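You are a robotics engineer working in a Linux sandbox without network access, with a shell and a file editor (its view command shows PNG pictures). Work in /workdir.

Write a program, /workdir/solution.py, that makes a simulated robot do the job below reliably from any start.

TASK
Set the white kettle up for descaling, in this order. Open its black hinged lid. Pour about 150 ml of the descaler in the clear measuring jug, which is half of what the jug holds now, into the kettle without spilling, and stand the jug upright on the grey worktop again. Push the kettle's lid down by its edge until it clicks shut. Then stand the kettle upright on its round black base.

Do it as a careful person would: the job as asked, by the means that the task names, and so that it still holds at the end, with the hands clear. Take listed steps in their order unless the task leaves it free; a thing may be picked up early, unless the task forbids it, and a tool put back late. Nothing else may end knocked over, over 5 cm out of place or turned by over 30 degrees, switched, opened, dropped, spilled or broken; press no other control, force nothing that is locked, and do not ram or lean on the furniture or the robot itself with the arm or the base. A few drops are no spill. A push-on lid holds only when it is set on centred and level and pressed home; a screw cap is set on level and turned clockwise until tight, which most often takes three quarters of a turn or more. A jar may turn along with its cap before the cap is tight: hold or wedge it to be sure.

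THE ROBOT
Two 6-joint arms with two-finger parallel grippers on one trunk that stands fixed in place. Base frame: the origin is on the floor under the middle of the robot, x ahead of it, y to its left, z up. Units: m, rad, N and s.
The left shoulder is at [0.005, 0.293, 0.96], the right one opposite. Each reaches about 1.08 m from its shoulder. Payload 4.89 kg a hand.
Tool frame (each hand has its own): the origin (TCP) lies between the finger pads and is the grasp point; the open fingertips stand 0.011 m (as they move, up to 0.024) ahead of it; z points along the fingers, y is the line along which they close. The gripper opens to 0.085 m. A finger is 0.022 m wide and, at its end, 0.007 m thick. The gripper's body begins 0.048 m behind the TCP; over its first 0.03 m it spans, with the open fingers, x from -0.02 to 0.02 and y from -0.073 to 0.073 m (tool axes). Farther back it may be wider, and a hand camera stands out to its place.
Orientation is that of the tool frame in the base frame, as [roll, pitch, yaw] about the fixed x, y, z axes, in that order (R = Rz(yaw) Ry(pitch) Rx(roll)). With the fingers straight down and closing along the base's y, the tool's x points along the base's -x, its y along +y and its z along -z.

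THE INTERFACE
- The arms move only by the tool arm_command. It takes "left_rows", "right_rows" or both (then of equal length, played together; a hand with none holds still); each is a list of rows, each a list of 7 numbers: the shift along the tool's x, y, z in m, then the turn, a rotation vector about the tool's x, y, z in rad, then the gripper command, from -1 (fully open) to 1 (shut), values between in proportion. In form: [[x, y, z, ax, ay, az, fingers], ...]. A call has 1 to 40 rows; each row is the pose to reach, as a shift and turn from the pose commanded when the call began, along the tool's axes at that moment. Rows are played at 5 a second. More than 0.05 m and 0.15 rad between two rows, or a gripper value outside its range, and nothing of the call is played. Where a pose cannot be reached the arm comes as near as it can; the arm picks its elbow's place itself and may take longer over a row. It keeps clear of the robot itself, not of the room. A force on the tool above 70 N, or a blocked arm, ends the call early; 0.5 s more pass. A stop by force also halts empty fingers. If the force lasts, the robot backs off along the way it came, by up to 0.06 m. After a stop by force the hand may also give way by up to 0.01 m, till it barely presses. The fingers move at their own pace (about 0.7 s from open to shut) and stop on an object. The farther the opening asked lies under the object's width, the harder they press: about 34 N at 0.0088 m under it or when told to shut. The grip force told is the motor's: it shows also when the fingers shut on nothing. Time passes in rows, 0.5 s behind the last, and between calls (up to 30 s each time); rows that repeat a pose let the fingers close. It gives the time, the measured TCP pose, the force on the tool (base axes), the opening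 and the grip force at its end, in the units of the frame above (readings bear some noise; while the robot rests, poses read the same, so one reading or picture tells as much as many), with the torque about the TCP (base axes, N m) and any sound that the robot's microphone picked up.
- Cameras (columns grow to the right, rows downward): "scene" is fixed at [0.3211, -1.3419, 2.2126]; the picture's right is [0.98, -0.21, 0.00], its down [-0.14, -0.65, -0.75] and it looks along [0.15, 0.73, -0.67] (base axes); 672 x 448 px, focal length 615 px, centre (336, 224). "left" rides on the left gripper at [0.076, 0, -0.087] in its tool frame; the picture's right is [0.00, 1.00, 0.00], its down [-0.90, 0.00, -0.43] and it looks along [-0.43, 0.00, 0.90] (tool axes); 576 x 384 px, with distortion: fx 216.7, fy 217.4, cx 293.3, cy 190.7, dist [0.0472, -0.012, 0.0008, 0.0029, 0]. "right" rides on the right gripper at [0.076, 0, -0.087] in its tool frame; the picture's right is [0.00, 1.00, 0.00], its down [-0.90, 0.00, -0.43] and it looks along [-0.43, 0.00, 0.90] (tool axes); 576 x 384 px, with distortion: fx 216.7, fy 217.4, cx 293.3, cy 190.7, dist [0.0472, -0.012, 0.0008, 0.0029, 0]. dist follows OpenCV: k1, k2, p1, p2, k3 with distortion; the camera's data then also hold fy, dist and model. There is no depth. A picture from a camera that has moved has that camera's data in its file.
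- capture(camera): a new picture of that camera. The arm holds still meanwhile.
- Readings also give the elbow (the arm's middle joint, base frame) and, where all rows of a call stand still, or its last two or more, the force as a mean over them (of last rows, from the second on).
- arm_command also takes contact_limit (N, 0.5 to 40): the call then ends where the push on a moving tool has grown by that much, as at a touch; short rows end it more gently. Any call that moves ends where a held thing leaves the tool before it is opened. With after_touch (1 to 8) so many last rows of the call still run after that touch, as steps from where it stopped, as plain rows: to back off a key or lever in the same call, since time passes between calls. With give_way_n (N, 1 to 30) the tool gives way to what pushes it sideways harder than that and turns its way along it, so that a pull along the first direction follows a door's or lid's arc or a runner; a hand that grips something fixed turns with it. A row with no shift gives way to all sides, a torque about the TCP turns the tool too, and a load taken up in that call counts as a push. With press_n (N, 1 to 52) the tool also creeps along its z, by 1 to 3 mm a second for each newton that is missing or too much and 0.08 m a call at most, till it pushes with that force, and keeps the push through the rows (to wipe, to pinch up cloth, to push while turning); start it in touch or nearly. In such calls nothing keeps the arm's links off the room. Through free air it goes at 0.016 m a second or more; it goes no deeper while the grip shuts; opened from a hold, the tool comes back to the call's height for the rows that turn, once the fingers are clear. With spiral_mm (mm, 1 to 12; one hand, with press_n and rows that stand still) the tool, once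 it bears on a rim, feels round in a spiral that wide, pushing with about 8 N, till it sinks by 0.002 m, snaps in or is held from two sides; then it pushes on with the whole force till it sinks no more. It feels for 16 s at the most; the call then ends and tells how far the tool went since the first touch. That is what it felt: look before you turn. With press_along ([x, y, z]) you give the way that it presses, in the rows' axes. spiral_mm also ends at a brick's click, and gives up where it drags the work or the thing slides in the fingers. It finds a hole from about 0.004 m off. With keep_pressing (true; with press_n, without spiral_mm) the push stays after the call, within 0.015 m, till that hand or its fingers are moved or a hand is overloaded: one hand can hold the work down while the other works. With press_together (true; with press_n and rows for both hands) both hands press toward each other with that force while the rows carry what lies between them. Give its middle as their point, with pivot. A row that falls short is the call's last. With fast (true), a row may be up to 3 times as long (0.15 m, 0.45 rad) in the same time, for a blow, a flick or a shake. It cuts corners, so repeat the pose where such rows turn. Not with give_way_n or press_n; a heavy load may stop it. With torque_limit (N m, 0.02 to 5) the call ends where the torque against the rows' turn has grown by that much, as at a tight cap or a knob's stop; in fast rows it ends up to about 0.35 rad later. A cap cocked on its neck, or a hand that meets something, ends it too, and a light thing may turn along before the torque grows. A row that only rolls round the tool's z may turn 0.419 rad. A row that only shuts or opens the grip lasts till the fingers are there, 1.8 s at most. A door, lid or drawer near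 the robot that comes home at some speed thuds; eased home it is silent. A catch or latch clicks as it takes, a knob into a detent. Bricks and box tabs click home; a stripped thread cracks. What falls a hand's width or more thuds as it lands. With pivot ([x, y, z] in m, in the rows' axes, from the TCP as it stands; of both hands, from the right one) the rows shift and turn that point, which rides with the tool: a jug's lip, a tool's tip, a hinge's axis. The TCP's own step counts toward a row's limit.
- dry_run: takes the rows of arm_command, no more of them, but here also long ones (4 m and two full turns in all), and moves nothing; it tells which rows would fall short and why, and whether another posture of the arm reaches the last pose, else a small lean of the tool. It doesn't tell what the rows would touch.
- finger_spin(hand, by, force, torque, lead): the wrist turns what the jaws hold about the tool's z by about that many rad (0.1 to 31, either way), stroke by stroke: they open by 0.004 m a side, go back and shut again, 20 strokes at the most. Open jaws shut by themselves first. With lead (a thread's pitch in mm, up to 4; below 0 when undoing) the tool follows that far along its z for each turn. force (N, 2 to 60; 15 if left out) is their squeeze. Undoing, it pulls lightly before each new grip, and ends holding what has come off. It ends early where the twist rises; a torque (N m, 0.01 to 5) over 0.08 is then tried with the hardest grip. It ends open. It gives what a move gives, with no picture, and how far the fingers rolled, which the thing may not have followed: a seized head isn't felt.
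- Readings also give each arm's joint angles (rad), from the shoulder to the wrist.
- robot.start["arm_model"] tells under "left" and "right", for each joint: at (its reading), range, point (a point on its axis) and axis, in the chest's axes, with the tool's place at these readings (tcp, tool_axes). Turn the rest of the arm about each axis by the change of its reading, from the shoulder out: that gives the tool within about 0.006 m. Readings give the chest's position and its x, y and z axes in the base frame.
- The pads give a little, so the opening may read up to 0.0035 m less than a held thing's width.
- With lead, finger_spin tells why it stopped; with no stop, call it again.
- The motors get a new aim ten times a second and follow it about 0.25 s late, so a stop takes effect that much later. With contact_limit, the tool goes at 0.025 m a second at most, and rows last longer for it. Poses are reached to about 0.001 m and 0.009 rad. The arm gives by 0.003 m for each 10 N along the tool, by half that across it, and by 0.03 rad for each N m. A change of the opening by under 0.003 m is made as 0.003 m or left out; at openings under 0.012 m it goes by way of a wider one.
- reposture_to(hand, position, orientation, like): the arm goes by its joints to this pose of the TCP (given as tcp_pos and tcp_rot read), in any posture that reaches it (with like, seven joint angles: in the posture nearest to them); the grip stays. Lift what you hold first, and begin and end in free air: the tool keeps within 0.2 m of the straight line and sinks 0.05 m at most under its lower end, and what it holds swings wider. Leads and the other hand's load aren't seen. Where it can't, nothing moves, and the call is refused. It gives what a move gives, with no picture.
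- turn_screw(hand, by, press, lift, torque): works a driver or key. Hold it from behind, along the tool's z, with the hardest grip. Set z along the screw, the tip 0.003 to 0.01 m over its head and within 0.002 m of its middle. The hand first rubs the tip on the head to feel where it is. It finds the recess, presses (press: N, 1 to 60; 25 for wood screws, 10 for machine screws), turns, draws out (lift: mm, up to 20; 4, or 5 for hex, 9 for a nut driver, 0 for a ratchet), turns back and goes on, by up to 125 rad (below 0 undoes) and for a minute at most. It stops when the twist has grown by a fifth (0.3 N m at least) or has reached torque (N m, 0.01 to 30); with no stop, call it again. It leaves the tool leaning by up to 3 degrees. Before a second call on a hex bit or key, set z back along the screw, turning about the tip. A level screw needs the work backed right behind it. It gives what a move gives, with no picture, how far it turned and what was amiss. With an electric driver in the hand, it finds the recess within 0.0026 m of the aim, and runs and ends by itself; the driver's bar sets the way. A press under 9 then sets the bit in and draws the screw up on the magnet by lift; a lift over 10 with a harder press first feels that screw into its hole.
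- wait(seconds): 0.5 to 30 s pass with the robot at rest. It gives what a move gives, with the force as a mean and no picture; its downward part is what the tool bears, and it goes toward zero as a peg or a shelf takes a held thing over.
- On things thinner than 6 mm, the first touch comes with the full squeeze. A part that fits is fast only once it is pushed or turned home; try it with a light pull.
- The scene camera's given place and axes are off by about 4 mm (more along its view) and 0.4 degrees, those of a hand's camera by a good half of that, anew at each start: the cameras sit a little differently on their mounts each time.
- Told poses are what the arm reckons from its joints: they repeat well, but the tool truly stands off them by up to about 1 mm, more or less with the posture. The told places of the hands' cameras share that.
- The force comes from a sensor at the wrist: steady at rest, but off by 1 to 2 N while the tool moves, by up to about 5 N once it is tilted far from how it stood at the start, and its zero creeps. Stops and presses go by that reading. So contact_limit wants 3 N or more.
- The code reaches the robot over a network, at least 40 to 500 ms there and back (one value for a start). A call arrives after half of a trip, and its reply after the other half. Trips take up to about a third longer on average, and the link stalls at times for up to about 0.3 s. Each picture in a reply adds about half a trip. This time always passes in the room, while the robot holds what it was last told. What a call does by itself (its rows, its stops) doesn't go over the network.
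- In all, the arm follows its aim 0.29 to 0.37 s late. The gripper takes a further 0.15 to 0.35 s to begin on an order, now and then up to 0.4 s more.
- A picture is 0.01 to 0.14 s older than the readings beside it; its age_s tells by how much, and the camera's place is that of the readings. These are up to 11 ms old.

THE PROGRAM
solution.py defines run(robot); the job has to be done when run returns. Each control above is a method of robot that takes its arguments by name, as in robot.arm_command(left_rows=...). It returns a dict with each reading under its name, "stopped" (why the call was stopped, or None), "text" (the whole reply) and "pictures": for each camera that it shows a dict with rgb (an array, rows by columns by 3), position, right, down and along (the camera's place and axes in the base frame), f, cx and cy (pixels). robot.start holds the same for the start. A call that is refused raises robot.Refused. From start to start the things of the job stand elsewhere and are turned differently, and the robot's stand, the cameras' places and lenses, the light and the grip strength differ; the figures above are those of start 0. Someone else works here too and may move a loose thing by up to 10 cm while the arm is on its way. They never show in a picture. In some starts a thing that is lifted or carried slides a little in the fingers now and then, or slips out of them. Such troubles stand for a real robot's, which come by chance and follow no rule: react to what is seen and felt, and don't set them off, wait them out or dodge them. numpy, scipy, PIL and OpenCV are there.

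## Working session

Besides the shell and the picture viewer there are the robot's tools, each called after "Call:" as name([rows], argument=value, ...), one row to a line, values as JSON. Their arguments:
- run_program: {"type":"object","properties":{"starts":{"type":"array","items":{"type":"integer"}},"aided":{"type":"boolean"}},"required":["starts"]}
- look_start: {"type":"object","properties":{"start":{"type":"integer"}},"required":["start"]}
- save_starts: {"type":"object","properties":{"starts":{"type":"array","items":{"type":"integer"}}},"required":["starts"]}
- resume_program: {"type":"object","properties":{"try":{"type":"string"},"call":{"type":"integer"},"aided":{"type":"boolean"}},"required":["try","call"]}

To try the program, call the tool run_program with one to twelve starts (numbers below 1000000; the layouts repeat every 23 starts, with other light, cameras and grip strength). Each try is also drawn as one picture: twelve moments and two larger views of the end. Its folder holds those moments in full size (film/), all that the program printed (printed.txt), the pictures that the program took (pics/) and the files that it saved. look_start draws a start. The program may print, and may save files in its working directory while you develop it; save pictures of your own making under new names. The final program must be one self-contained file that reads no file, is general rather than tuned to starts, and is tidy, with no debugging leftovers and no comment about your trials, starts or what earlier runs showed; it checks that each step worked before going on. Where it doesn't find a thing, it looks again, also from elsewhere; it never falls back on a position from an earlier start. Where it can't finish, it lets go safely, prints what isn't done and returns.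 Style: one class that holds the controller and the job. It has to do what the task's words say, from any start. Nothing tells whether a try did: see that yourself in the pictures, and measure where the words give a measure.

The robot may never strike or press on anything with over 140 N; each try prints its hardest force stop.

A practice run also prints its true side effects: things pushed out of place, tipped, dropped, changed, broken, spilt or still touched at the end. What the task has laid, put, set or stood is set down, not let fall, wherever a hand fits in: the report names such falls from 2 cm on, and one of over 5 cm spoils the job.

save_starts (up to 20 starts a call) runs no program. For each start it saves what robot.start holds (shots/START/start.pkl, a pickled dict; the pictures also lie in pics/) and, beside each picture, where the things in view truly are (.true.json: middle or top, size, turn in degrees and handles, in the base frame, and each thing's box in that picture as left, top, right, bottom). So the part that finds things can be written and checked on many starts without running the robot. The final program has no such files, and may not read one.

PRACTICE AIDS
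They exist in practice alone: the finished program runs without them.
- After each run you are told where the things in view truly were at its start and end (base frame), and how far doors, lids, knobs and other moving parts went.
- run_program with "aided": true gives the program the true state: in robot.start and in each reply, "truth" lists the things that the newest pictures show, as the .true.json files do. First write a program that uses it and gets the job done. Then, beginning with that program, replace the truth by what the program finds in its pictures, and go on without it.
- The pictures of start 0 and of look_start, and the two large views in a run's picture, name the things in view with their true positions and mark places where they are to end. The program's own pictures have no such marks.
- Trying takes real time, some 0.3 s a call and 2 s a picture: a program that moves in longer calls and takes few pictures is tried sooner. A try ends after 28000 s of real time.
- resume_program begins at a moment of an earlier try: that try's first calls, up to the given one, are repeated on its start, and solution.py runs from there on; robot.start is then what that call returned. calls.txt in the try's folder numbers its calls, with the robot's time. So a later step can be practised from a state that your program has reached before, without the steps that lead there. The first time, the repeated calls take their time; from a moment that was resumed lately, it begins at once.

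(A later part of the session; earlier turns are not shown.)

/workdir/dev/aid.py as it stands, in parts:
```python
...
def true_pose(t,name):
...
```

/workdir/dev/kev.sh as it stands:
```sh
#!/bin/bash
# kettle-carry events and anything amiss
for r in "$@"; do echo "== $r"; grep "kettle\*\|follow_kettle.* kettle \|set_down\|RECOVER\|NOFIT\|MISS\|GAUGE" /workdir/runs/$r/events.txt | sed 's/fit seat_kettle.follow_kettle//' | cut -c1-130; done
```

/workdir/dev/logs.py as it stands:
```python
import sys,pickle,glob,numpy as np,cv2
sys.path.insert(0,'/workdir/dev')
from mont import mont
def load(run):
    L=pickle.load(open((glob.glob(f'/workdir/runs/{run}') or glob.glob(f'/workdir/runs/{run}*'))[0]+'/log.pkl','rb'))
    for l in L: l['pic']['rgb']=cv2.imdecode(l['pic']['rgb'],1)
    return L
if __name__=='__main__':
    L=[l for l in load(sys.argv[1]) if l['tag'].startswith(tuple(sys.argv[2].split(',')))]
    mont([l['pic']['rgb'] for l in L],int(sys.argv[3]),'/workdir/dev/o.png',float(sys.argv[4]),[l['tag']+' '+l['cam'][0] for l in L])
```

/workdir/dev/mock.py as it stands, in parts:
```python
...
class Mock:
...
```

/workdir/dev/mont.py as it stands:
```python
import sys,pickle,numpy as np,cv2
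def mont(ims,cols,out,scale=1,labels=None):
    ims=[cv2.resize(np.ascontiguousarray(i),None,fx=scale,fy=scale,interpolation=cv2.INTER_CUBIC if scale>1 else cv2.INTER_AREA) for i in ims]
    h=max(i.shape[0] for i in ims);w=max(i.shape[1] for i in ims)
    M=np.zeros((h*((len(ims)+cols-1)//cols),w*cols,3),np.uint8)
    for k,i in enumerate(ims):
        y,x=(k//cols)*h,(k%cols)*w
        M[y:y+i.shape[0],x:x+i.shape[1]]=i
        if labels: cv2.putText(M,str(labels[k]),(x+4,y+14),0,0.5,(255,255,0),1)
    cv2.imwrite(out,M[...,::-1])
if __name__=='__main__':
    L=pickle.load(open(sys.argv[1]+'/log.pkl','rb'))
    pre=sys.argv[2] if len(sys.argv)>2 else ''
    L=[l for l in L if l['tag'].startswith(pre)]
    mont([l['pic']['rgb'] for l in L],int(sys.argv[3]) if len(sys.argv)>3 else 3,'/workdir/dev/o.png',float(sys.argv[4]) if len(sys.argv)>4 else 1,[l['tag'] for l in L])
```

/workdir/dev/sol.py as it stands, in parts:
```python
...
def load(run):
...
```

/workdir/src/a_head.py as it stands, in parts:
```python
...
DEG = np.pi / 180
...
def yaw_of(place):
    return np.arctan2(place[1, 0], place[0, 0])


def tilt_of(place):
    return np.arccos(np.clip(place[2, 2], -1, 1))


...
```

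Call:
run_program(starts=[13,14,15,16,17,7], aided=true)

```text
start 13: the program ran to its end; ended at 651 s after 255 calls; force stops 0; side effects: none; picture: runs/025_start13/film.png
truly, at the start (base frame, m): kettle lid middle [0.436, -0.038, 1.109], turned to -0.0 degrees (shut 0.0, open 82.0); measuring jug middle [0.431, 0.192, 0.982], turned -23.0 degrees; kettle middle [0.464, -0.039, 1.008], turned -1.0 degrees; sink unit worktop top [0.649, -0.025, 0.91], turned -90.0 degrees; kettle base top [0.85, -0.078, 0.927], turned 11.0 degrees; kettle switch middle [0.487, -0.136, 0.932], turned to -0.0 degrees (shut 0.0, open 14.0)
truly, at the end (base frame, m): kettle lid middle [0.859, -0.037, 1.128], turned to -0.0 degrees (shut 0.0, open 82.0); measuring jug middle [0.432, 0.191, 0.982], turned -27.0 degrees; kettle middle [0.865, -0.068, 1.028], turned -83.0 degrees; sink unit worktop top [0.649, -0.025, 0.91], turned -90.0 degrees
truly, parts that move: kettle lid turns from 0 (shut) to 82 (open) degrees: -0 at the start, -0 to 82 on the way, -0 at the end; kettle switch turns from 0 (shut) to 14 (open) degrees: -0 at the start, -0 to -0 on the way, 0 at the end; top sink unit drawer slides from 0 (shut) to 475 (open) mm: 0 at the start, 0 to 0 on the way, 0 at the end; second sink unit drawer slides from 0 (shut) to 475 (open) mm: 0 at the start, 0 to 0 on the way, 0 at the end; tap spout turns from 0 (shut) to 60 (open) degrees: 0 at the start, 0 to 0 on the way, 0 at the end; tap lever turns from 0 (shut) to 40 (open) degrees: -0 at the start, -0 to -0 on the way, -0 at the end; top left spares cabinet drawer slides from 0 (shut) to 117 (open) mm: 0 at the start, 0 to 0 on the way, 0 at the end; middle left spares cabinet drawer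 slides from 0 (shut) to 117 (open) mm: 0 at the start, 0 to 0 on the way, 0 at the end
Trouble at 146 s: the lid fell shut.
Trouble at 246 s: the jug is sliding out of the fingers.
Poured 156 ml of 302 ml.
Trouble at 545 s: the hand caught on something as it drew back.
Done.

start 14: the program ran to its end; ended at 285 s after 118 calls; force stops 0; side effects: none; picture: runs/025_start14/film.png
truly, at the start (base frame, m): kettle lid middle [0.455, -0.091, 1.109], turned to -0.0 degrees (shut 0.0, open 82.0); measuring jug middle [0.462, 0.15, 0.982], turned -147.0 degrees; kettle middle [0.436, -0.111, 1.008], turned -133.0 degrees; sink unit worktop top [0.649, -0.025, 0.91], turned -90.0 degrees; kettle base top [0.756, -0.182, 0.927], turned -175.0 degrees; kettle switch middle [0.349, -0.063, 0.932], turned to -0.0 degrees (shut 0.0, open 14.0)
truly, at the end (base frame, m): kettle lid middle [0.756, -0.187, 1.125], turned to -0.0 degrees (shut 0.0, open 82.0); measuring jug middle [0.461, 0.151, 0.982], turned -149.0 degrees; kettle middle [0.728, -0.188, 1.024], turned -177.0 degrees; sink unit worktop top [0.649, -0.025, 0.91], turned -90.0 degrees
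truly, parts that move: kettle lid turns from 0 (shut) to 82 (open) degrees: -0 at the start, -0 to 82 on the way, -0 at the end; kettle switch turns from 0 (shut) to 14 (open) degrees: -0 at the start, -0 to -0 on the way, 0 at the end; top sink unit drawer slides from 0 (shut) to 475 (open) mm: 0 at the start, 0 to 0 on the way, 0 at the end; second sink unit drawer slides from 0 (shut) to 475 (open) mm: 0 at the start, 0 to 0 on the way, 0 at the end; top left spares cabinet drawer slides from 0 (shut) to 117 (open) mm: 0 at the start, 0 to 0 on the way, 0 at the end; middle left spares cabinet drawer slides from 0 (shut) to 117 (open) mm: 0 at the start, 0 to 0 on the way, 0 at the end; top middle spares cabinet drawer slides from 0 (shut) to 117 (open) mm: 0 at the start, 0 to 0 on the way, 0 at the end
Poured 144 ml of 298 ml.
Done.

start 15: the program ran to its end; ended at 284 s after 124 calls; force stops 0; side effects: none; picture: runs/025_start15/film.png
truly, at the start (base frame, m): kettle lid middle [0.562, -0.173, 1.109], turned to -0.0 degrees (shut 0.0, open 82.0); measuring jug middle [0.537, 0.07, 0.982], turned -72.0 degrees; kettle middle [0.551, -0.198, 1.008], turned -113.0 degrees; sink unit worktop top [0.699, -0.025, 0.91], turned -90.0 degrees; kettle base top [0.792, -0.112, 0.927], turned 175.0 degrees; kettle switch middle [0.452, -0.182, 0.932], turned to -0.0 degrees (shut 0.0, open 14.0)
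truly, at the end (base frame, m): kettle lid middle [0.796, -0.111, 1.125], turned to -0.0 degrees (shut 0.0, open 82.0); measuring jug middle [0.538, 0.07, 0.982], turned -71.0 degrees; kettle middle [0.811, -0.135, 1.024], turned -56.0 degrees; sink unit worktop top [0.699, -0.025, 0.91], turned -90.0 degrees
truly, parts that move: kettle lid turns from 0 (shut) to 82 (open) degrees: -0 at the start, -0 to 82 on the way, -0 at the end; kettle switch turns from 0 (shut) to 14 (open) degrees: -0 at the start, -0 to -0 on the way, 0 at the end; top sink unit drawer slides from 0 (shut) to 475 (open) mm: 0 at the start, 0 to 0 on the way, 0 at the end; top left spares cabinet drawer slides from 0 (shut) to 117 (open) mm: 0 at the start, 0 to 0 on the way, 0 at the end; second sink unit drawer slides from 0 (shut) to 475 (open) mm: 0 at the start, 0 to 0 on the way, 0 at the end; middle left spares cabinet drawer slides from 0 (shut) to 117 (open) mm: 0 at the start, 0 to 0 on the way, 0 at the end; bottom left spares cabinet drawer slides from 0 (shut) to 117 (open) mm: 0 at the start, 0 to 0 on the way, 0 at the end; top middle spares cabinet drawer slides from 0 (shut) to 117 (open) mm: 0 at the start, 0 to 0 on the way, 0 at the end
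Poured 152 ml of 306 ml.
Done.

start 16: the program ran to its end; ended at 440 s after 182 calls; force stops 0; side effects: none; picture: runs/025_start16/film.png
truly, at the start (base frame, m): kettle lid middle [0.535, -0.199, 1.109], turned to -0.0 degrees (shut 0.0, open 82.0); measuring jug middle [0.525, 0.055, 0.982], turned -86.0 degrees; kettle middle [0.532, -0.171, 1.008], turned 97.0 degrees; sink unit worktop top [0.699, -0.075, 0.91], turned -90.0 degrees; kettle base top [0.876, -0.101, 0.927], turned -2.0 degrees
truly, at the end (base frame, m): kettle lid middle [0.89, -0.054, 1.136], turned to -0.0 degrees (shut 0.0, open 82.0); measuring jug middle [0.526, 0.055, 0.982], turned -84.0 degrees; kettle middle [0.911, -0.085, 1.038], turned -71.0 degrees; sink unit worktop top [0.699, -0.075, 0.91], turned -90.0 degrees
truly, parts that move: kettle lid turns from 0 (shut) to 82 (open) degrees: -0 at the start, -0 to 82 on the way, -0 at the end; kettle switch turns from 0 (shut) to 14 (open) degrees: -0 at the start, -0 to -0 on the way, -0 at the end; top sink unit drawer slides from 0 (shut) to 475 (open) mm: 0 at the start, 0 to 0 on the way, 0 at the end; second sink unit drawer slides from 0 (shut) to 475 (open) mm: 0 at the start, 0 to 0 on the way, 0 at the end; top left spares cabinet drawer slides from 0 (shut) to 117 (open) mm: 0 at the start, 0 to 0 on the way, 0 at the end; middle left spares cabinet drawer slides from 0 (shut) to 117 (open) mm: 0 at the start, 0 to 0 on the way, 0 at the end; tap spout turns from 0 (shut) to 60 (open) degrees: 0 at the start, 0 to 0 on the way, 0 at the end; bottom left spares cabinet drawer slides from 0 (shut) to 117 (open) mm: 0 at the start, 0 to 0 on the way, 0 at the end
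Poured 152 ml of 300 ml.
Trouble at 296 s: the base isn't where it was.
Skipping a view: the right arm didn't get there: it fell short
Trouble at 390 s: the kettle doesn't sit on its base with the lid shut.
Done.

start 17: the program ran to its end; ended at 277 s after 111 calls; force stops 0; side effects: none; picture: runs/025_start17/film.png
truly, at the start (base frame, m): kettle lid middle [0.516, -0.194, 1.109], turned to -0.0 degrees (shut 0.0, open 82.0); measuring jug middle [0.581, 0.094, 0.982], turned 86.0 degrees; kettle middle [0.503, -0.169, 1.008], turned 118.0 degrees; sink unit worktop top [0.699, -0.025, 0.91], turned -90.0 degrees; kettle base top [0.777, -0.078, 0.927], turned -90.0 degrees
truly, at the end (base frame, m): kettle lid middle [0.777, -0.079, 1.125], turned to -0.0 degrees (shut 0.0, open 82.0); measuring jug middle [0.582, 0.093, 0.982], turned 85.0 degrees; kettle middle [0.751, -0.068, 1.024], turned 158.0 degrees; sink unit worktop top [0.699, -0.025, 0.91], turned -90.0 degrees
truly, parts that move: kettle lid turns from 0 (shut) to 82 (open) degrees: -0 at the start, -0 to 82 on the way, -0 at the end; kettle switch turns from 0 (shut) to 14 (open) degrees: -0 at the start, -0 to -0 on the way, 0 at the end; top sink unit drawer slides from 0 (shut) to 475 (open) mm: 0 at the start, 0 to 0 on the way, 0 at the end; second sink unit drawer slides from 0 (shut) to 475 (open) mm: 0 at the start, 0 to 0 on the way, 0 at the end
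Poured 148 ml of 300 ml.
Done.

start 7: the program ran to its end; ended at 481 s after 167 calls; force stops 0; side effects: none; picture: runs/025_start7/film.png
truly, at the start (base frame, m): kettle lid middle [0.43, -0.189, 1.109], turned to -0.0 degrees (shut 0.0, open 82.0); measuring jug middle [0.45, 0.258, 0.982], turned 116.0 degrees; kettle middle [0.426, -0.161, 1.008], turned 99.0 degrees; sink unit worktop top [0.649, 0.025, 0.91], turned -90.0 degrees; kettle base top [0.856, -0.039, 0.927], turned 90.0 degrees; kettle switch middle [0.517, -0.122, 0.932], turned to -0.0 degrees (shut 0.0, open 14.0)
truly, at the end (base frame, m): kettle lid middle [0.859, -0.037, 1.125], turned to -0.0 degrees (shut 0.0, open 82.0); measuring jug middle [0.45, 0.257, 0.982], turned 116.0 degrees; kettle middle [0.868, -0.064, 1.024], turned -70.0 degrees; sink unit worktop top [0.649, 0.025, 0.91], turned -90.0 degrees
truly, parts that move: kettle lid turns from 0 (shut) to 82 (open) degrees: -0 at the start, -0 to 82 on the way, -0 at the end; kettle switch turns from 0 (shut) to 14 (open) degrees: -0 at the start, -0 to -0 on the way, 0 at the end; top sink unit drawer slides from 0 (shut) to 475 (open) mm: 0 at the start, 0 to 0 on the way, 0 at the end; tap spout turns from 0 (shut) to 60 (open) degrees: 0 at the start, 0 to 0 on the way, 0 at the end; tap lever turns from 0 (shut) to 40 (open) degrees: -0 at the start, -0 to -0 on the way, -0 at the end
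Trouble at 130 s: no way to pour.
Poured 156 ml of 298 ml.
Done.
```

```bash
cd /workdir; dev/kev.sh 025_start13 025_start14 025_start15 025_start16 025_start17 025_start7
```

```text
== 025_start13
  146 RECOVER
  158 touch carry set_down short 25.8 [-0.3  0.1 -4. ]
  185 MISS survey/look 20 jug q0.25/282 err [290 65 -1|0.0 -0.0 -97.6]
  246 RECOVER
  266 touch carry set_down short 24.0 [-0.3  0.2 -4.4]
  355 GAUGE expected 300 read 302
  378 GAUGE expected 163 read 166
  400 GAUGE expected 146 read 146
  422 touch carry set_down short 24.4 [-1.3  0.4 -1.3]
  509  66 kettle* q0.49/144 mv [15 -4 -39|-1.0 -3.0 0.2] err [-1 2 -3|1.3 -0.0 -1.3] gap43.1/21
  515  68 kettle* q0.51/144 mv [-4 -1 9|-1.0 2.1 0.9] err [2 2 -2|0.4 -0.3 -1.1] gap43.1/21
  525  70 kettle* q0.49/129 mv [1 -20 4|-2.9 -0.8 5.1] err [2 4 -2|1.1 -1.1 -2.6] gap43.1/20
  529  72 kettle* q0.50/125 mv [3 -27 3|-5.8 0.1 7.3] err [1 -2 -1|0.0 -0.6 -0.1] gap43.6/21
  534  74 kettle* q0.52/124 mv [-1 -1 1|-0.3 0.2 0.9] err [1 -2 -2|0.5 -0.7 0.1] gap43.6/21
  541 touch carry set_down short 38.8 [-2.1 -2.9 -9.6]
  545 touch let_go set_down short 59.1 [-0.5 -1.5 -1.7]
  545 RECOVER
  607  80 kettle* q0.39/119 mv [20 -15 -18|-2.6 -8.7 -1.9] err [-2 -2 -2|0.1 0.3 0.4] gap42.9/18
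  610  82 kettle* q0.45/114 mv [12 -12 -5|-3.3 -4.5 1.3] err [2 -6 -2|-0.8 -0.7 1.6] gap46.0/19
  617  84 kettle* q0.49/117 mv [1 -9 -1|-1.7 -0.1 3.3] err [2 -3 -2|0.0 -1.1 0.1] gap48.4/20
  620  86 kettle* q0.49/117 mv [2 -8 -3|-0.5 -0.9 2.7] err [3 -4 -3|-0.0 -1.6 0.2] gap49.3/19
  624  88 kettle* q0.50/116 mv [2 -7 -2|-0.5 -0.8 2.7] err [2 -3 -3|0.2 -1.5 0.2] gap49.9/20
  631 touch carry set_down short 28.7 [ -0.9  -5.  -12.1]
  636  90 kettle q0.40/146 mv [0 -10 1|0.0 -0.1 2.9] err [-4 -4 -1|-1.6 1.7 -2.0]
== 025_start14
  136 GAUGE expected 300 read 298
  157 GAUGE expected 152 read 154
  175 touch carry set_down short 24.5 [ 0.4  0.3 -1.4]
  240  33 kettle* q0.35/47 mv [18 4 -23|1.4 -6.2 0.4] err [0 3 1|0.0 0.6 -1.4] gap43.1/29
  244  35 kettle* q0.33/81 mv [-5 11 -4|0.5 1.6 -5.8] err [-5 4 -4|-1.2 2.2 -4.8] gap43.1/28
  255  37 kettle* q0.39/172 mv [1 -7 1|2.3 0.2 6.9] err [-1 -1 2|0.9 0.9 1.2] gap42.9/27
  259  39 kettle* q0.36/169 mv [5 8 -1|0.6 -2.0 -3.7] err [3 1 -1|0.3 -1.0 -1.0] gap42.9/27
  262  41 kettle* q0.36/166 mv [-4 -1 2|1.0 2.1 1.8] err [-1 -1 2|1.1 1.1 1.2] gap42.9/26
  269 touch carry set_down short 25.8 [  2.4   3.3 -10.6]
  274  43 kettle q0.47/230 mv [0 5 0|0.0 0.0 -2.3] err [1 0 0|-0.0 -0.1 0.4]
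== 025_start15
  126 GAUGE expected 300 read 306
  146 GAUGE expected 165 read 172
  167 GAUGE expected 155 read 154
  185 touch carry set_down short 25.0 [-0.2  0.5 -2. ]
  244  38 kettle* q0.51/114 mv [-6 4 3|1.8 5.0 0.1] err [-1 2 1|0.9 0.7 -1.5] gap33.9/40
  248  40 kettle* q0.49/110 mv [-1 7 1|1.4 0.3 -1.9] err [0 2 0|0.4 0.5 -1.5] gap33.9/40
  260  42 kettle* q0.44/119 mv [0 -2 -4|0.2 -0.0 1.0] err [0 -4 1|0.1 -0.0 0.8] gap33.6/37
  266 touch carry set_down short 29.7 [  0.    3.5 -13.8]
  273  44 kettle q0.46/145 mv [1 -1 0|-0.0 0.0 -0.4] err [1 -3 1|0.1 -0.2 0.4]
== 025_start16
  140 GAUGE expected 300 read 300
  161 GAUGE expected 160 read 166
  182 GAUGE expected 148 read 148
  200 touch carry set_down short 25.1 [ 0.1 -0.2 -2.6]
  261  38 kettle* q0.53/98 mv [-3 -4 3|0.7 2.7 2.5] err [0 -5 -2|0.2 0.1 1.1] gap35.6/39
  266  40 kettle* q0.41/131 mv [0 14 0|2.3 0.7 -3.5] err [-1 1 -3|0.8 0.8 -0.7] gap35.6/39
  277  42 kettle* q0.42/123 mv [2 -18 6|-2.9 -1.7 5.5] err [3 -4 0|0.0 -1.2 1.4] gap35.6/39
  281  44 kettle* q0.44/125 mv [0 -10 1|-1.4 0.3 3.2] err [3 -2 -1|0.8 -1.4 0.5] gap35.6/39
  284  46 kettle* q0.43/122 mv [-1 -12 0|-2.4 0.5 3.7] err [1 -2 -1|0.9 -1.0 0.3] gap35.6/39
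  291 touch carry set_down short 40.0 [ -3.6   0.1 -17.4]
  296  48 kettle q0.34/139 mv [-6 -16 2|0.0 0.0 4.0] err [1 -4 -5|-1.6 -0.5 -0.3]
  296 NOFIT seat_kettle/follow_kettle 48 base q0.22/26 mv [-12 13 0|0.0 -0.0 -0.8] err [7 -20 0|-0.0 -0.0 -119.2]
  296 MISS seat_kettle/follow_kettle 48 base q0.32/26 err [-141 189 0|0.0 0.0 -39.7]
  296 RECOVER
  361  54 kettle* q0.47/119 mv [-5 -3 16|1.1 4.3 2.6] err [1 -5 3|-0.4 0.0 1.1] gap35.1/39
  365  56 kettle* q0.44/121 mv [0 0 0|-0.2 0.0 -0.2] err [2 -5 1|-0.4 -0.4 1.0] gap35.1/39
  370  58 kettle* q0.46/115 mv [0 -13 1|-4.1 0.8 3.8] err [2 6 0|0.5 0.2 -2.1] gap35.1/39
  374  60 kettle* q0.49/114 mv [2 -9 -1|-2.3 -0.4 2.4] err [2 7 0|0.7 0.1 -1.9] gap35.1/38
  378  62 kettle* q0.50/114 mv [0 -7 -1|-0.8 -0.4 1.8] err [3 8 0|1.0 -0.1 -2.2] gap35.1/39
  384 touch carry set_down short 46.3 [ -1.5  -0.2 -17.9]
  390  64 kettle q0.29/139 mv [6 -13 1|0.0 0.0 11.6] err [-1 -6 -11|-6.1 4.7 2.1]
  390 RECOVER
== 025_start17
  134 GAUGE expected 300 read 300
  158 GAUGE expected 163 read 152
  178 touch carry set_down short 24.6 [-0.9  0.6 -2.8]
  234  33 kettle* q0.50/129 mv [11 0 -11|-1.1 -4.1 -1.6] err [2 1 -2|-1.0 -1.1 -0.4] gap40.0/27
  239  35 kettle* q0.51/145 mv [1 -6 -3|-0.6 -0.8 2.1] err [1 -2 -2|-1.7 -0.8 0.6] gap41.3/27
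  249  37 kettle* q0.48/152 mv [-1 -1 1|0.8 0.9 -0.4] err [1 0 0|0.1 0.0 0.4] gap41.6/27
  257 touch carry set_down short 24.3 [ -0.8   2.8 -13.5]
  264  39 kettle q0.53/183 mv [0 3 -2|0.0 0.1 -1.4] err [1 1 -1|0.0 -0.0 0.2]
== 025_start7
  130 RECOVER
  254 GAUGE expected 300 read 298
  279 GAUGE expected 156 read 166
  305 GAUGE expected 148 read 142
  328 touch carry set_down short 25.8 [ 0.9 -1.  -0.5]
  426  47 kettle* q0.50/138 mv [1 9 -1|4.6 -0.7 -0.6] err [5 7 -5|3.9 -3.1 -2.6] gap36.5/34
  433  49 kettle* q0.46/151 mv [9 6 -30|-3.9 -2.0 -7.6] err [1 1 -1|1.0 0.1 -0.4] gap39.5/34
  446  51 kettle* q0.45/121 mv [1 -18 1|-2.3 0.2 7.6] err [2 -5 -1|0.9 0.1 4.1] gap39.5/34
  451  53 kettle* q0.41/121 mv [-1 -5 1|-1.3 0.3 0.7] err [1 -4 -1|0.6 0.6 3.0] gap39.5/34
  460 touch carry set_down short 23.9 [ -5.1  -3.4 -12.7]
  467  55 kettle q0.45/149 mv [0 -3 -1|-0.0 0.1 -0.1] err [1 -5 0|-0.1 0.1 1.7]
```

```bash
cd /workdir; grep -A30 "^  2[56]. fit seat" runs/025_start16/events.txt | cut -c1-140| head -50; tail -12 runs/025_start16/events.txt | cut -c1-140; cat dev/show.py
```

```text
  261 fit seat_kettle/follow_kettle 38 kettle* q0.53/98 mv [-3 -4 3|0.7 2.7 2.5] err [0 -5 -2|0.2 0.1 1.1] gap35.6/39
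  261 fit seat_kettle/follow_kettle 38 base q0.56/75 mv [-1 -3 0|-0.0 -0.0 -0.6] err [-2 2 0|-0.0 0.0 -122.4]
  266 fit seat_kettle/follow_kettle 40 kettle* q0.41/131 mv [0 14 0|2.3 0.7 -3.5] err [-1 1 -3|0.8 0.8 -0.7] gap35.6/39
  266 fit seat_kettle/follow_kettle 40 base q0.55/63 mv [1 0 -1|0.0 0.0 -0.3] err [-2 1 -1|0.0 0.0 -122.7]
  277 fit seat_kettle/follow_kettle 42 kettle* q0.42/123 mv [2 -18 6|-2.9 -1.7 5.5] err [3 -4 0|0.0 -1.2 1.4] gap35.6/39
  277 fit seat_kettle/follow_kettle 42 base q0.47/29 mv [-16 10 0|0.0 0.0 1.7] err [-1 2 0|0.0 -0.0 -121.1]
  281 fit seat_kettle/follow_kettle 44 kettle* q0.44/125 mv [0 -10 1|-1.4 0.3 3.2] err [3 -2 -1|0.8 -1.4 0.5] gap35.6/39
  281 fit seat_kettle/follow_kettle 44 base q0.44/26 mv [-11 8 0|-0.0 -0.0 1.7] err [-2 1 0|-0.0 0.0 -119.4]
  284 fit seat_kettle/follow_kettle 46 kettle* q0.43/122 mv [-1 -12 0|-2.4 0.5 3.7] err [1 -2 -1|0.9 -1.0 0.3] gap35.6/39
  284 fit seat_kettle/follow_kettle 46 base q0.49/24 mv [-8 5 0|0.0 0.0 1.0] err [-2 2 0|0.0 -0.0 -118.4]
  291 touch carry set_down short 40.0 [ -3.6   0.1 -17.4]
  296 fit seat_kettle/follow_kettle 48 kettle q0.34/139 mv [-6 -16 2|0.0 0.0 4.0] err [1 -4 -5|-1.6 -0.5 -0.3]
  296 NOFIT seat_kettle/follow_kettle 48 base q0.22/26 mv [-12 13 0|0.0 -0.0 -0.8] err [7 -20 0|-0.0 -0.0 -119.2]
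  296 MISS seat_kettle/follow_kettle 48 base q0.32/26 err [-141 189 0|0.0 0.0 -39.7]
  296 RECOVER
  330 search survey/look 51 kettle q0.40/376 err [3 0 -8|-1.6 -0.5 0.2]
  330 search survey/look 51 base q0.50/67 err [-3 -4 0|0.0 0.0 41.9]
  330 search survey/look 51 jug q0.54/295 err [-1 0 0|0.0 0.0 -1.3]
  330 lid 0 q0.08/50 -0.0
  346 fit take/reach_for 52 kettle q0.50/52 mv [0 -5 0|0.0 0.0 -0.2] err [2 -5 -8|-1.6 -0.5 0.1]
  361 fit seat_kettle/follow_kettle 54 kettle* q0.47/119 mv [-5 -3 16|1.1 4.3 2.6] err [1 -5 3|-0.4 0.0 1.1] gap35.1/39
  361 fit seat_kettle/follow_kettle 54 base q0.47/32 mv [7 2 0|-0.0 -0.0 2.4] err [0 2 0|0.0 -0.0 44.3]
  365 fit seat_kettle/follow_kettle 56 kettle* q0.44/121 mv [0 0 0|-0.2 0.0 -0.2] err [2 -5 1|-0.4 -0.4 1.0] gap35.1/39
  365 fit seat_kettle/follow_kettle 56 base q0.44/30 mv [0 0 0|-0.0 -0.0 -0.1] err [0 2 0|-0.0 -0.0 44.1]
  370 fit seat_kettle/follow_kettle 58 kettle* q0.46/115 mv [0 -13 1|-4.1 0.8 3.8] err [2 6 0|0.5 0.2 -2.1] gap35.1/39
  370 fit seat_kettle/follow_kettle 58 base q0.43/28 mv [0 0 0|-0.0 0.0 -0.4] err [0 2 0|-0.0 -0.0 43.7]
  374 fit seat_kettle/follow_kettle 60 kettle* q0.49/114 mv [2 -9 -1|-2.3 -0.4 2.4] err [2 7 0|0.7 0.1 -1.9] gap35.1/38
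  374 fit seat_kettle/follow_kettle 60 base q0.44/26 mv [0 0 0|-0.0 0.0 0.3] err [0 2 0|-0.0 -0.0 44.0]
  378 fit seat_kettle/follow_kettle 62 kettle* q0.50/114 mv [0 -7 -1|-0.8 -0.4 1.8] err [3 8 0|1.0 -0.1 -2.2] gap35.1/39
  378 fit seat_kettle/follow_kettle 62 base q0.44/27 mv [0 0 0|0.0 -0.0 -0.1] err [0 2 0|0.0 -0.0 43.8]
  384 touch carry set_down short 46.3 [ -1.5  -0.2 -17.9]
  390 fit seat_kettle/follow_kettle 64 kettle q0.29/139 mv [6 -13 1|0.0 0.0 11.6] err [-1 -6 -11|-6.1 4.7 2.1]
  390 fit seat_kettle/follow_kettle 64 base q0.44/27 mv [8 8 0|-0.0 -0.0 1.4] err [0 1 0|-0.0 -0.0 45.3]
  390 RECOVER
  374 fit seat_kettle/follow_kettle 60 kettle* q0.49/114 mv [2 -9 -1|-2.3 -0.4 2.4] err [2 7 0|0.7 0.1 -1.9] gap35.1/38
  374 fit seat_kettle/follow_kettle 60 base q0.44/26 mv [0 0 0|-0.0 0.0 0.3] err [0 2 0|-0.0 -0.0 44.0]
  378 fit seat_kettle/follow_kettle 62 kettle* q0.50/114 mv [0 -7 -1|-0.8 -0.4 1.8] err [3 8 0|1.0 -0.1 -2.2] gap35.1/39
  378 fit seat_kettle/follow_kettle 62 base q0.44/27 mv [0 0 0|0.0 -0.0 -0.1] err [0 2 0|0.0 -0.0 43.8]
  384 touch carry set_down short 46.3 [ -1.5  -0.2 -17.9]
  390 fit seat_kettle/follow_kettle 64 kettle q0.29/139 mv [6 -13 1|0.0 0.0 11.6] err [-1 -6 -11|-6.1 4.7 2.1]
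  390 fit seat_kettle/follow_kettle 64 base q0.44/27 mv [8 8 0|-0.0 -0.0 1.4] err [0 1 0|-0.0 -0.0 45.3]
  390 RECOVER
  429 search survey/look 67 kettle q0.29/382 err [-11 1 -11|-5.9 4.9 6.6]
  429 search survey/look 67 base q0.57/79 err [0 -1 0|0.0 0.0 113.2]
  429 search survey/look 67 jug q0.53/291 err [-1 0 0|0.0 0.0 -1.2]
  429 lid 0 q0.03/35 -0.0
import sys;sys.path.insert(0,'/workdir/dev')
from sol import *
L=load(sys.argv[1]);ims=[]
idx=[int(i) for i in sys.argv[2].split(',')];names=sys.argv[3].split(',') if len(sys.argv)>3 and sys.argv[3] else []
for i in idx:
    l=L[i];v=view_of(l);J.place={};J.load={};items=[]
    for n in names:
        with contextlib.suppress(KeyError): items.append((n,J.outline(n,LID_OPEN*(l['truth']['kettle lid']['now']>40)),true_pose(l['truth'],n)))
    ims.append(overlay(v,items,2) if names else v['rgb'])
mont(ims,int(sys.argv[4]) if len(sys.argv)>4 else 3,'/workdir/dev/o.png',float(sys.argv[5]) if len(sys.argv)>5 else (0.55 if names else 1.1),['%d %s'%(i,L[i]['tag']) for i in idx])
```

View /workdir/runs/025_start16/film.png

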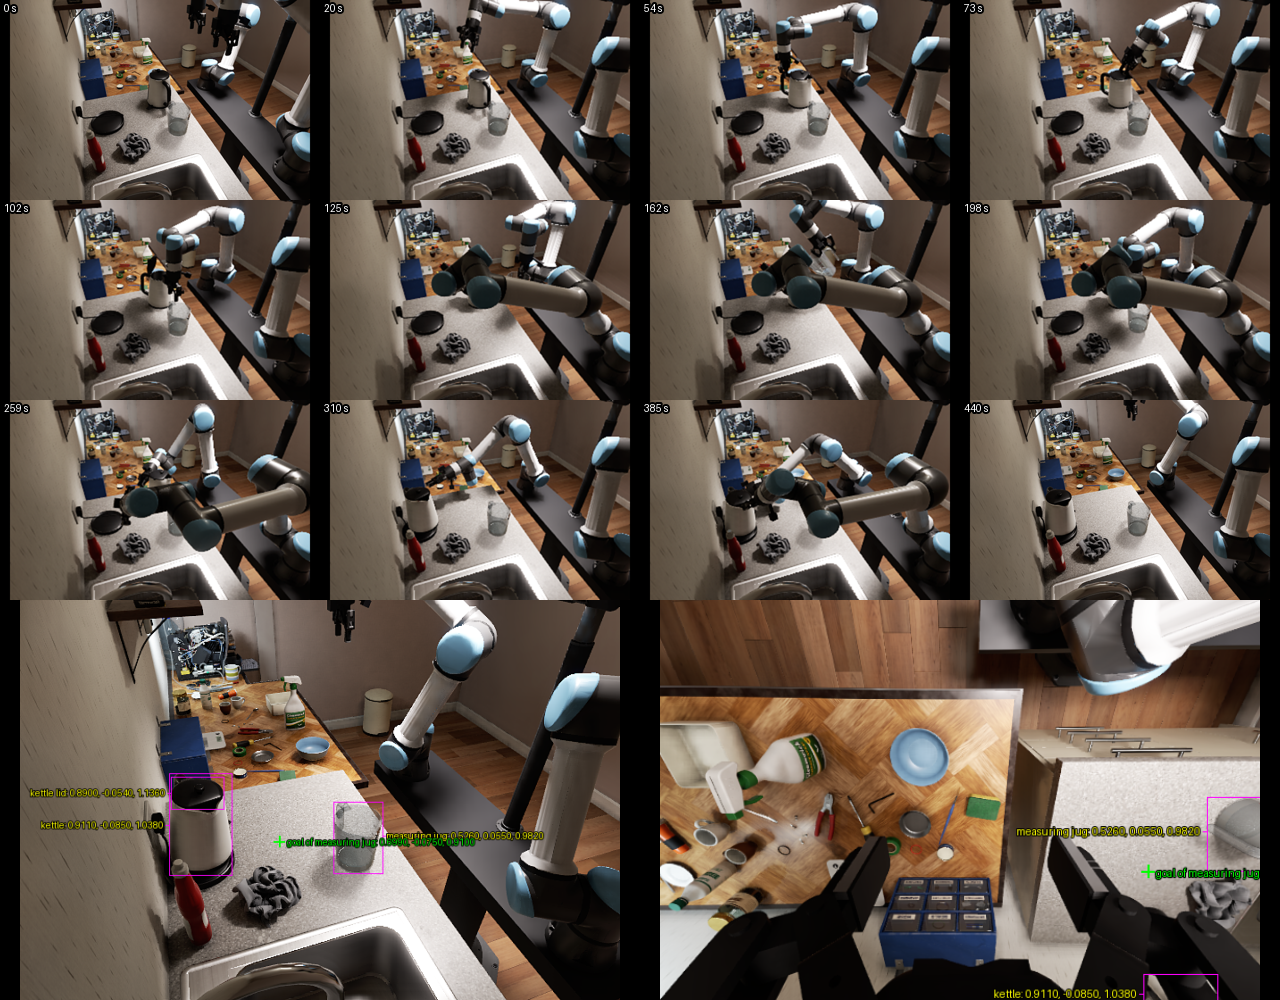

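```bash
cd /workdir; python3 dev/show.py 025_start16 4,5,37,39,41,45,57,63,66 "" 3 0.8; python3 - <<'E'
import sys;sys.path.insert(0,'/workdir/dev')
from sol import *
for r in('025_start16','025_start13'):
    L=load(r);last=None
    for i,l in enumerate(L):
        if 'follow_kettle' in l['tag'] and 'kettle base' in l['fresh']:
            K=true_pose(l['truth'],'kettle');b=l['truth']['kettle base'];print(r,i,b.get('top'),b['yaw'],b['tilt'],K[:3,3].round(3),'%.1f %.0f'%(tilt_of(K)/DEG,yaw_of(K)/DEG))
    print(l['truth'].keys())
E
```

```text
025_start16 37 None 88.0 0 [ 0.533 -0.197  0.96 ] 2.6 -43
025_start16 38 None 88.0 0 [ 0.534 -0.197  0.96 ] 2.7 -43
025_start16 39 None 88.0 0 [ 0.683 -0.153  0.958] 1.5 -57
025_start16 40 None 88.0 0 [ 0.683 -0.153  0.958] 1.5 -57
025_start16 41 None 90.0 0 [ 0.861 -0.105  0.961] 3.0 -60
025_start16 42 None 90.0 0 [ 0.861 -0.105  0.961] 3.0 -60
025_start16 43 None 93.0 0 [ 0.882 -0.092  0.957] 2.8 -62
025_start16 44 None 93.0 0 [ 0.882 -0.092  0.957] 2.8 -62
025_start16 45 None 94.0 0 [ 0.893 -0.088  0.956] 3.7 -61
025_start16 46 None 94.0 0 [ 0.893 -0.088  0.956] 3.7 -61
025_start16 47 None 88.0 0 [ 0.898 -0.08   0.935] 1.7 -60
025_start16 48 None 88.0 0 [ 0.898 -0.08   0.935] 1.7 -60
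025_start16 53 None 88.0 0 [ 0.892 -0.078  0.969] 4.6 -58
025_start16 54 None 88.0 0 [ 0.893 -0.078  0.968] 4.5 -59
025_start16 55 None 88.0 0 [ 0.898 -0.08   0.954] 0.5 -61
025_start16 56 None 88.0 0 [ 0.898 -0.08   0.954] 0.5 -61
025_start16 57 None 88.0 0 [ 0.903 -0.057  0.956] 4.4 -74
025_start16 58 None 88.0 0 [ 0.902 -0.057  0.956] 4.6 -74
025_start16 59 None 88.0 0 [ 0.905 -0.059  0.954] 3.1 -75
025_start16 60 None 88.0 0 [ 0.905 -0.059  0.954] 3.0 -76
025_start16 61 None 88.0 0 [ 0.907 -0.056  0.954] 1.8 -76
025_start16 62 None 88.0 0 [ 0.907 -0.056  0.954] 1.8 -76
025_start16 63 None 91.0 0 [ 0.914 -0.062  0.939] 7.7 -71
025_start16 64 None 91.0 0 [ 0.914 -0.062  0.939] 7.7 -71
dict_keys(['kettle lid', 'measuring jug', 'kettle', 'sink unit worktop', 'kettle base', 'kettle switch', 'kettle base cord', 'box of wood screws', 'top sink unit drawer', 'crumpled cloth', 'kettle plug', 'sponge', 'second sink unit drawer', 'washing-up liquid', 'grease brush', 'top left spares cabinet drawer', 'micro switch', 'grease tin', 'middle left spares cabinet drawer', 'tap spout', 'bottom left spares cabinet drawer', 'funnel'])
025_start13 65 None 101.0 0 [ 0.463 -0.016  0.918] 3.9 -41
025_start13 66 None 101.0 0 [ 0.463 -0.017  0.919] 3.8 -41
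025_start13 67 None 101.0 0 [ 0.647 -0.039  0.965] 2.4 -65
025_start13 68 None 101.0 0 [ 0.647 -0.037  0.966] 2.7 -65
025_start13 69 None 108.0 0 [ 0.825 -0.082  0.961] 4.1 -75
025_start13 70 None 108.0 0 [ 0.825 -0.082  0.961] 4.1 -75
025_start13 71 None 112.0 0 [ 0.844 -0.076  0.958] 5.9 -75
025_start13 72 None 112.0 0 [ 0.844 -0.076  0.958] 5.9 -75
025_start13 73 None 136.0 0 [ 0.876 -0.072  0.958] 1.2 -81
025_start13 74 None 136.0 0 [ 0.876 -0.072  0.958] 1.2 -81
025_start13 79 None 148.0 0 [ 0.871 -0.089  0.939] 9.2 -70
025_start13 80 None 148.0 0 [ 0.871 -0.089  0.939] 9.3 -71
025_start13 81 None 148.0 0 [ 0.874 -0.075  0.951] 4.6 -69
025_start13 82 None 148.0 0 [ 0.873 -0.075  0.951] 4.6 -69
025_start13 83 None 148.0 0 [ 0.864 -0.038  0.954] 1.5 -85
025_start13 84 None 148.0 0 [ 0.864 -0.037  0.956] 2.0 -85
025_start13 85 None 148.0 0 [ 0.866 -0.038  0.955] 0.7 -86
025_start13 86 None 148.0 0 [ 0.866 -0.037  0.955] 0.8 -86
025_start13 87 None 148.0 0 [ 0.867 -0.038  0.956] 1.0 -86
025_start13 88 None 148.0 0 [ 0.867 -0.038  0.956] 1.0 -86
025_start13 89 None 149.0 0 [ 0.865 -0.042  0.93 ] 2.5 -83
025_start13 90 None 149.0 0 [ 0.865 -0.042  0.93 ] 2.5 -83
dict_keys(['kettle lid', 'measuring jug', 'kettle', 'sink unit worktop', 'kettle base', 'kettle switch', 'kettle base cord', 'crumpled cloth', 'kettle plug', 'top sink unit drawer', 'washing-up liquid', 'second sink unit drawer', 'tap spout', 'sponge', 'tap lever', 'top left spares cabinet drawer', 'middle left spares cabinet drawer', 'bottom left spares cabinet drawer', 'top middle spares cabinet drawer', 'aa battery', 'micro switch'])
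```

View /workdir/dev/o.png

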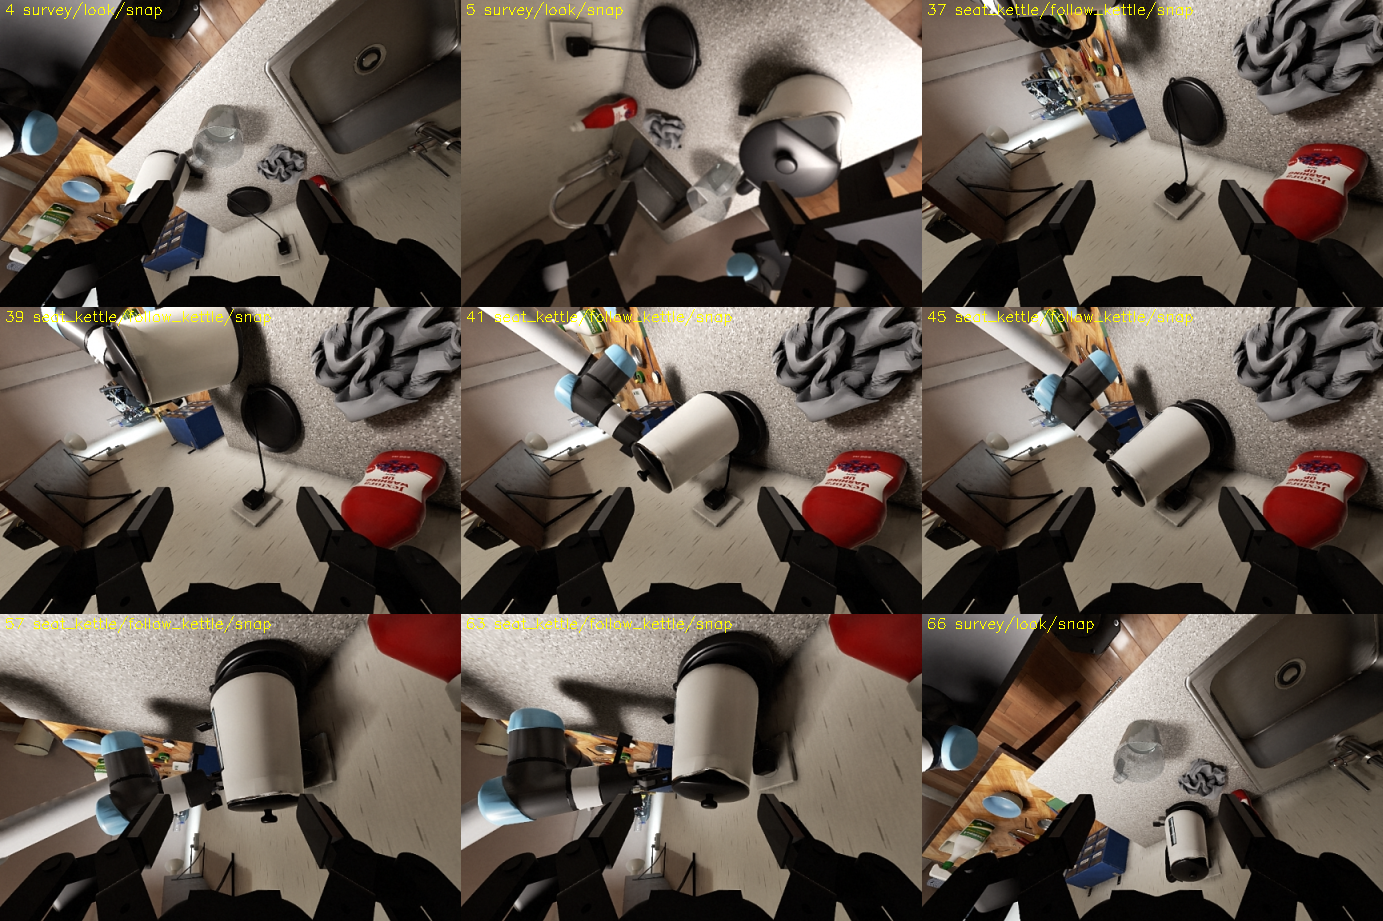

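```bash
cd /workdir; cat > /tmp/c1.py <<'E'
import sys;sys.argv=['x'];exec(open('/workdir/dev/mock.py').read().split("if __name__")[0])
sys.path.insert(0,'/workdir/dev');from mont import mont
ims=[];labs=[]
for st in range(23):
    m=Mock(st);T=m.T;b=T['kettle base'];p=T.get('kettle plug',{}).get('centre');c=T.get('kettle base cord')
    B=np.array(b.get('top') or b['centre'])
    if st==16: print(b,c,T.get('kettle plug'))
    v=np.array(p)-B if p else np.zeros(3)
    print(st,B[:2],'yaw',b['yaw'],b['size'],'plug rel',v.round(3),'bearing %.0f'%(np.arctan2(v[1],v[0])/DEG),c and (np.round(np.array(c['centre'])-B,3),c['size']))
    pic=m.start['pictures']['scene'];d=B+[0.03,0,0.05]-pic['position'];z=d@pic['along'];u=int(pic['cx']+pic['f']*(d@pic['right'])/z);w=int(pic['cy']+pic['f']*(d@pic['down'])/z)
    im=np.pad(pic['rgb'],((80,80),(80,80),(0,0)))[w+25:w+135,u+20:u+140];ims.append(cv2.resize(im,None,fx=2,fy=2,interpolation=cv2.INTER_CUBIC));labs.append('%d y%d'%(st,b['yaw']))
mont(ims,6,'/workdir/dev/o.png',1,labs)
E
python3 /tmp/c1.py
```

```text
0 [ 0.818 -0.075] yaw -155.0 [0.02, 0.02] plug rel [0. 0. 0.] bearing 0 None
1 [ 0.734 -0.204] yaw -100.0 [0.02, 0.02] plug rel [0. 0. 0.] bearing 0 None
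2 [ 0.798 -0.191] yaw -100.0 [0.02, 0.02] plug rel [0. 0. 0.] bearing 0 None
3 [ 0.896 -0.208] yaw -93.0 [0.02, 0.02] plug rel [0. 0. 0.] bearing 0 None
4 [ 0.855 -0.024] yaw 134.0 [0.02, 0.02] plug rel [0. 0. 0.] bearing 0 None
5 [ 0.829 -0.128] yaw -62.0 [0.02, 0.02] plug rel [0. 0. 0.] bearing 0 None
6 [ 0.838 -0.242] yaw -104.0 [0.02, 0.02] plug rel [0. 0. 0.] bearing 0 None
7 [ 0.856 -0.039] yaw 90.0 [0.02, 0.02] plug rel [0. 0. 0.] bearing 0 None
8 [ 0.802 -0.14 ] yaw -84.0 [0.02, 0.02] plug rel [0. 0. 0.] bearing 0 None
9 [ 0.848 -0.114] yaw -102.0 [0.02, 0.02] plug rel [0. 0. 0.] bearing 0 None
10 [ 0.793 -0.092] yaw 167.0 [0.02, 0.02] plug rel [0. 0. 0.] bearing 0 None
11 [ 0.84  -0.179] yaw -108.0 [0.02, 0.02] plug rel [0. 0. 0.] bearing 0 None
12 [ 0.828 -0.115] yaw 158.0 [0.02, 0.02] plug rel [0. 0. 0.] bearing 0 None
13 [ 0.85  -0.078] yaw 11.0 [0.02, 0.02] plug rel [0. 0. 0.] bearing 0 None
14 [ 0.756 -0.182] yaw -175.0 [0.02, 0.02] plug rel [0. 0. 0.] bearing 0 None
15 [ 0.792 -0.112] yaw 175.0 [0.02, 0.02] plug rel [0. 0. 0.] bearing 0 None
{'name': 'kettle base', 'top': [0.876, -0.101, 0.927], 'size': [0.02, 0.02], 'yaw': -2.0} None None
16 [ 0.876 -0.101] yaw -2.0 [0.02, 0.02] plug rel [0. 0. 0.] bearing 0 None
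17 [ 0.777 -0.078] yaw -90.0 [0.02, 0.02] plug rel [0. 0. 0.] bearing 0 None
18 [ 0.815 -0.014] yaw -93.0 [0.02, 0.02] plug rel [0. 0. 0.] bearing 0 None
19 [ 0.817 -0.23 ] yaw 137.0 [0.02, 0.02] plug rel [0. 0. 0.] bearing 0 None
20 [ 0.809 -0.048] yaw 153.0 [0.02, 0.02] plug rel [0. 0. 0.] bearing 0 None
21 [ 0.831 -0.221] yaw 130.0 [0.02, 0.02] plug rel [0. 0. 0.] bearing 0 None
22 [ 0.79  -0.005] yaw 178.0 [0.02, 0.02] plug rel [0. 0. 0.] bearing 0 None
```

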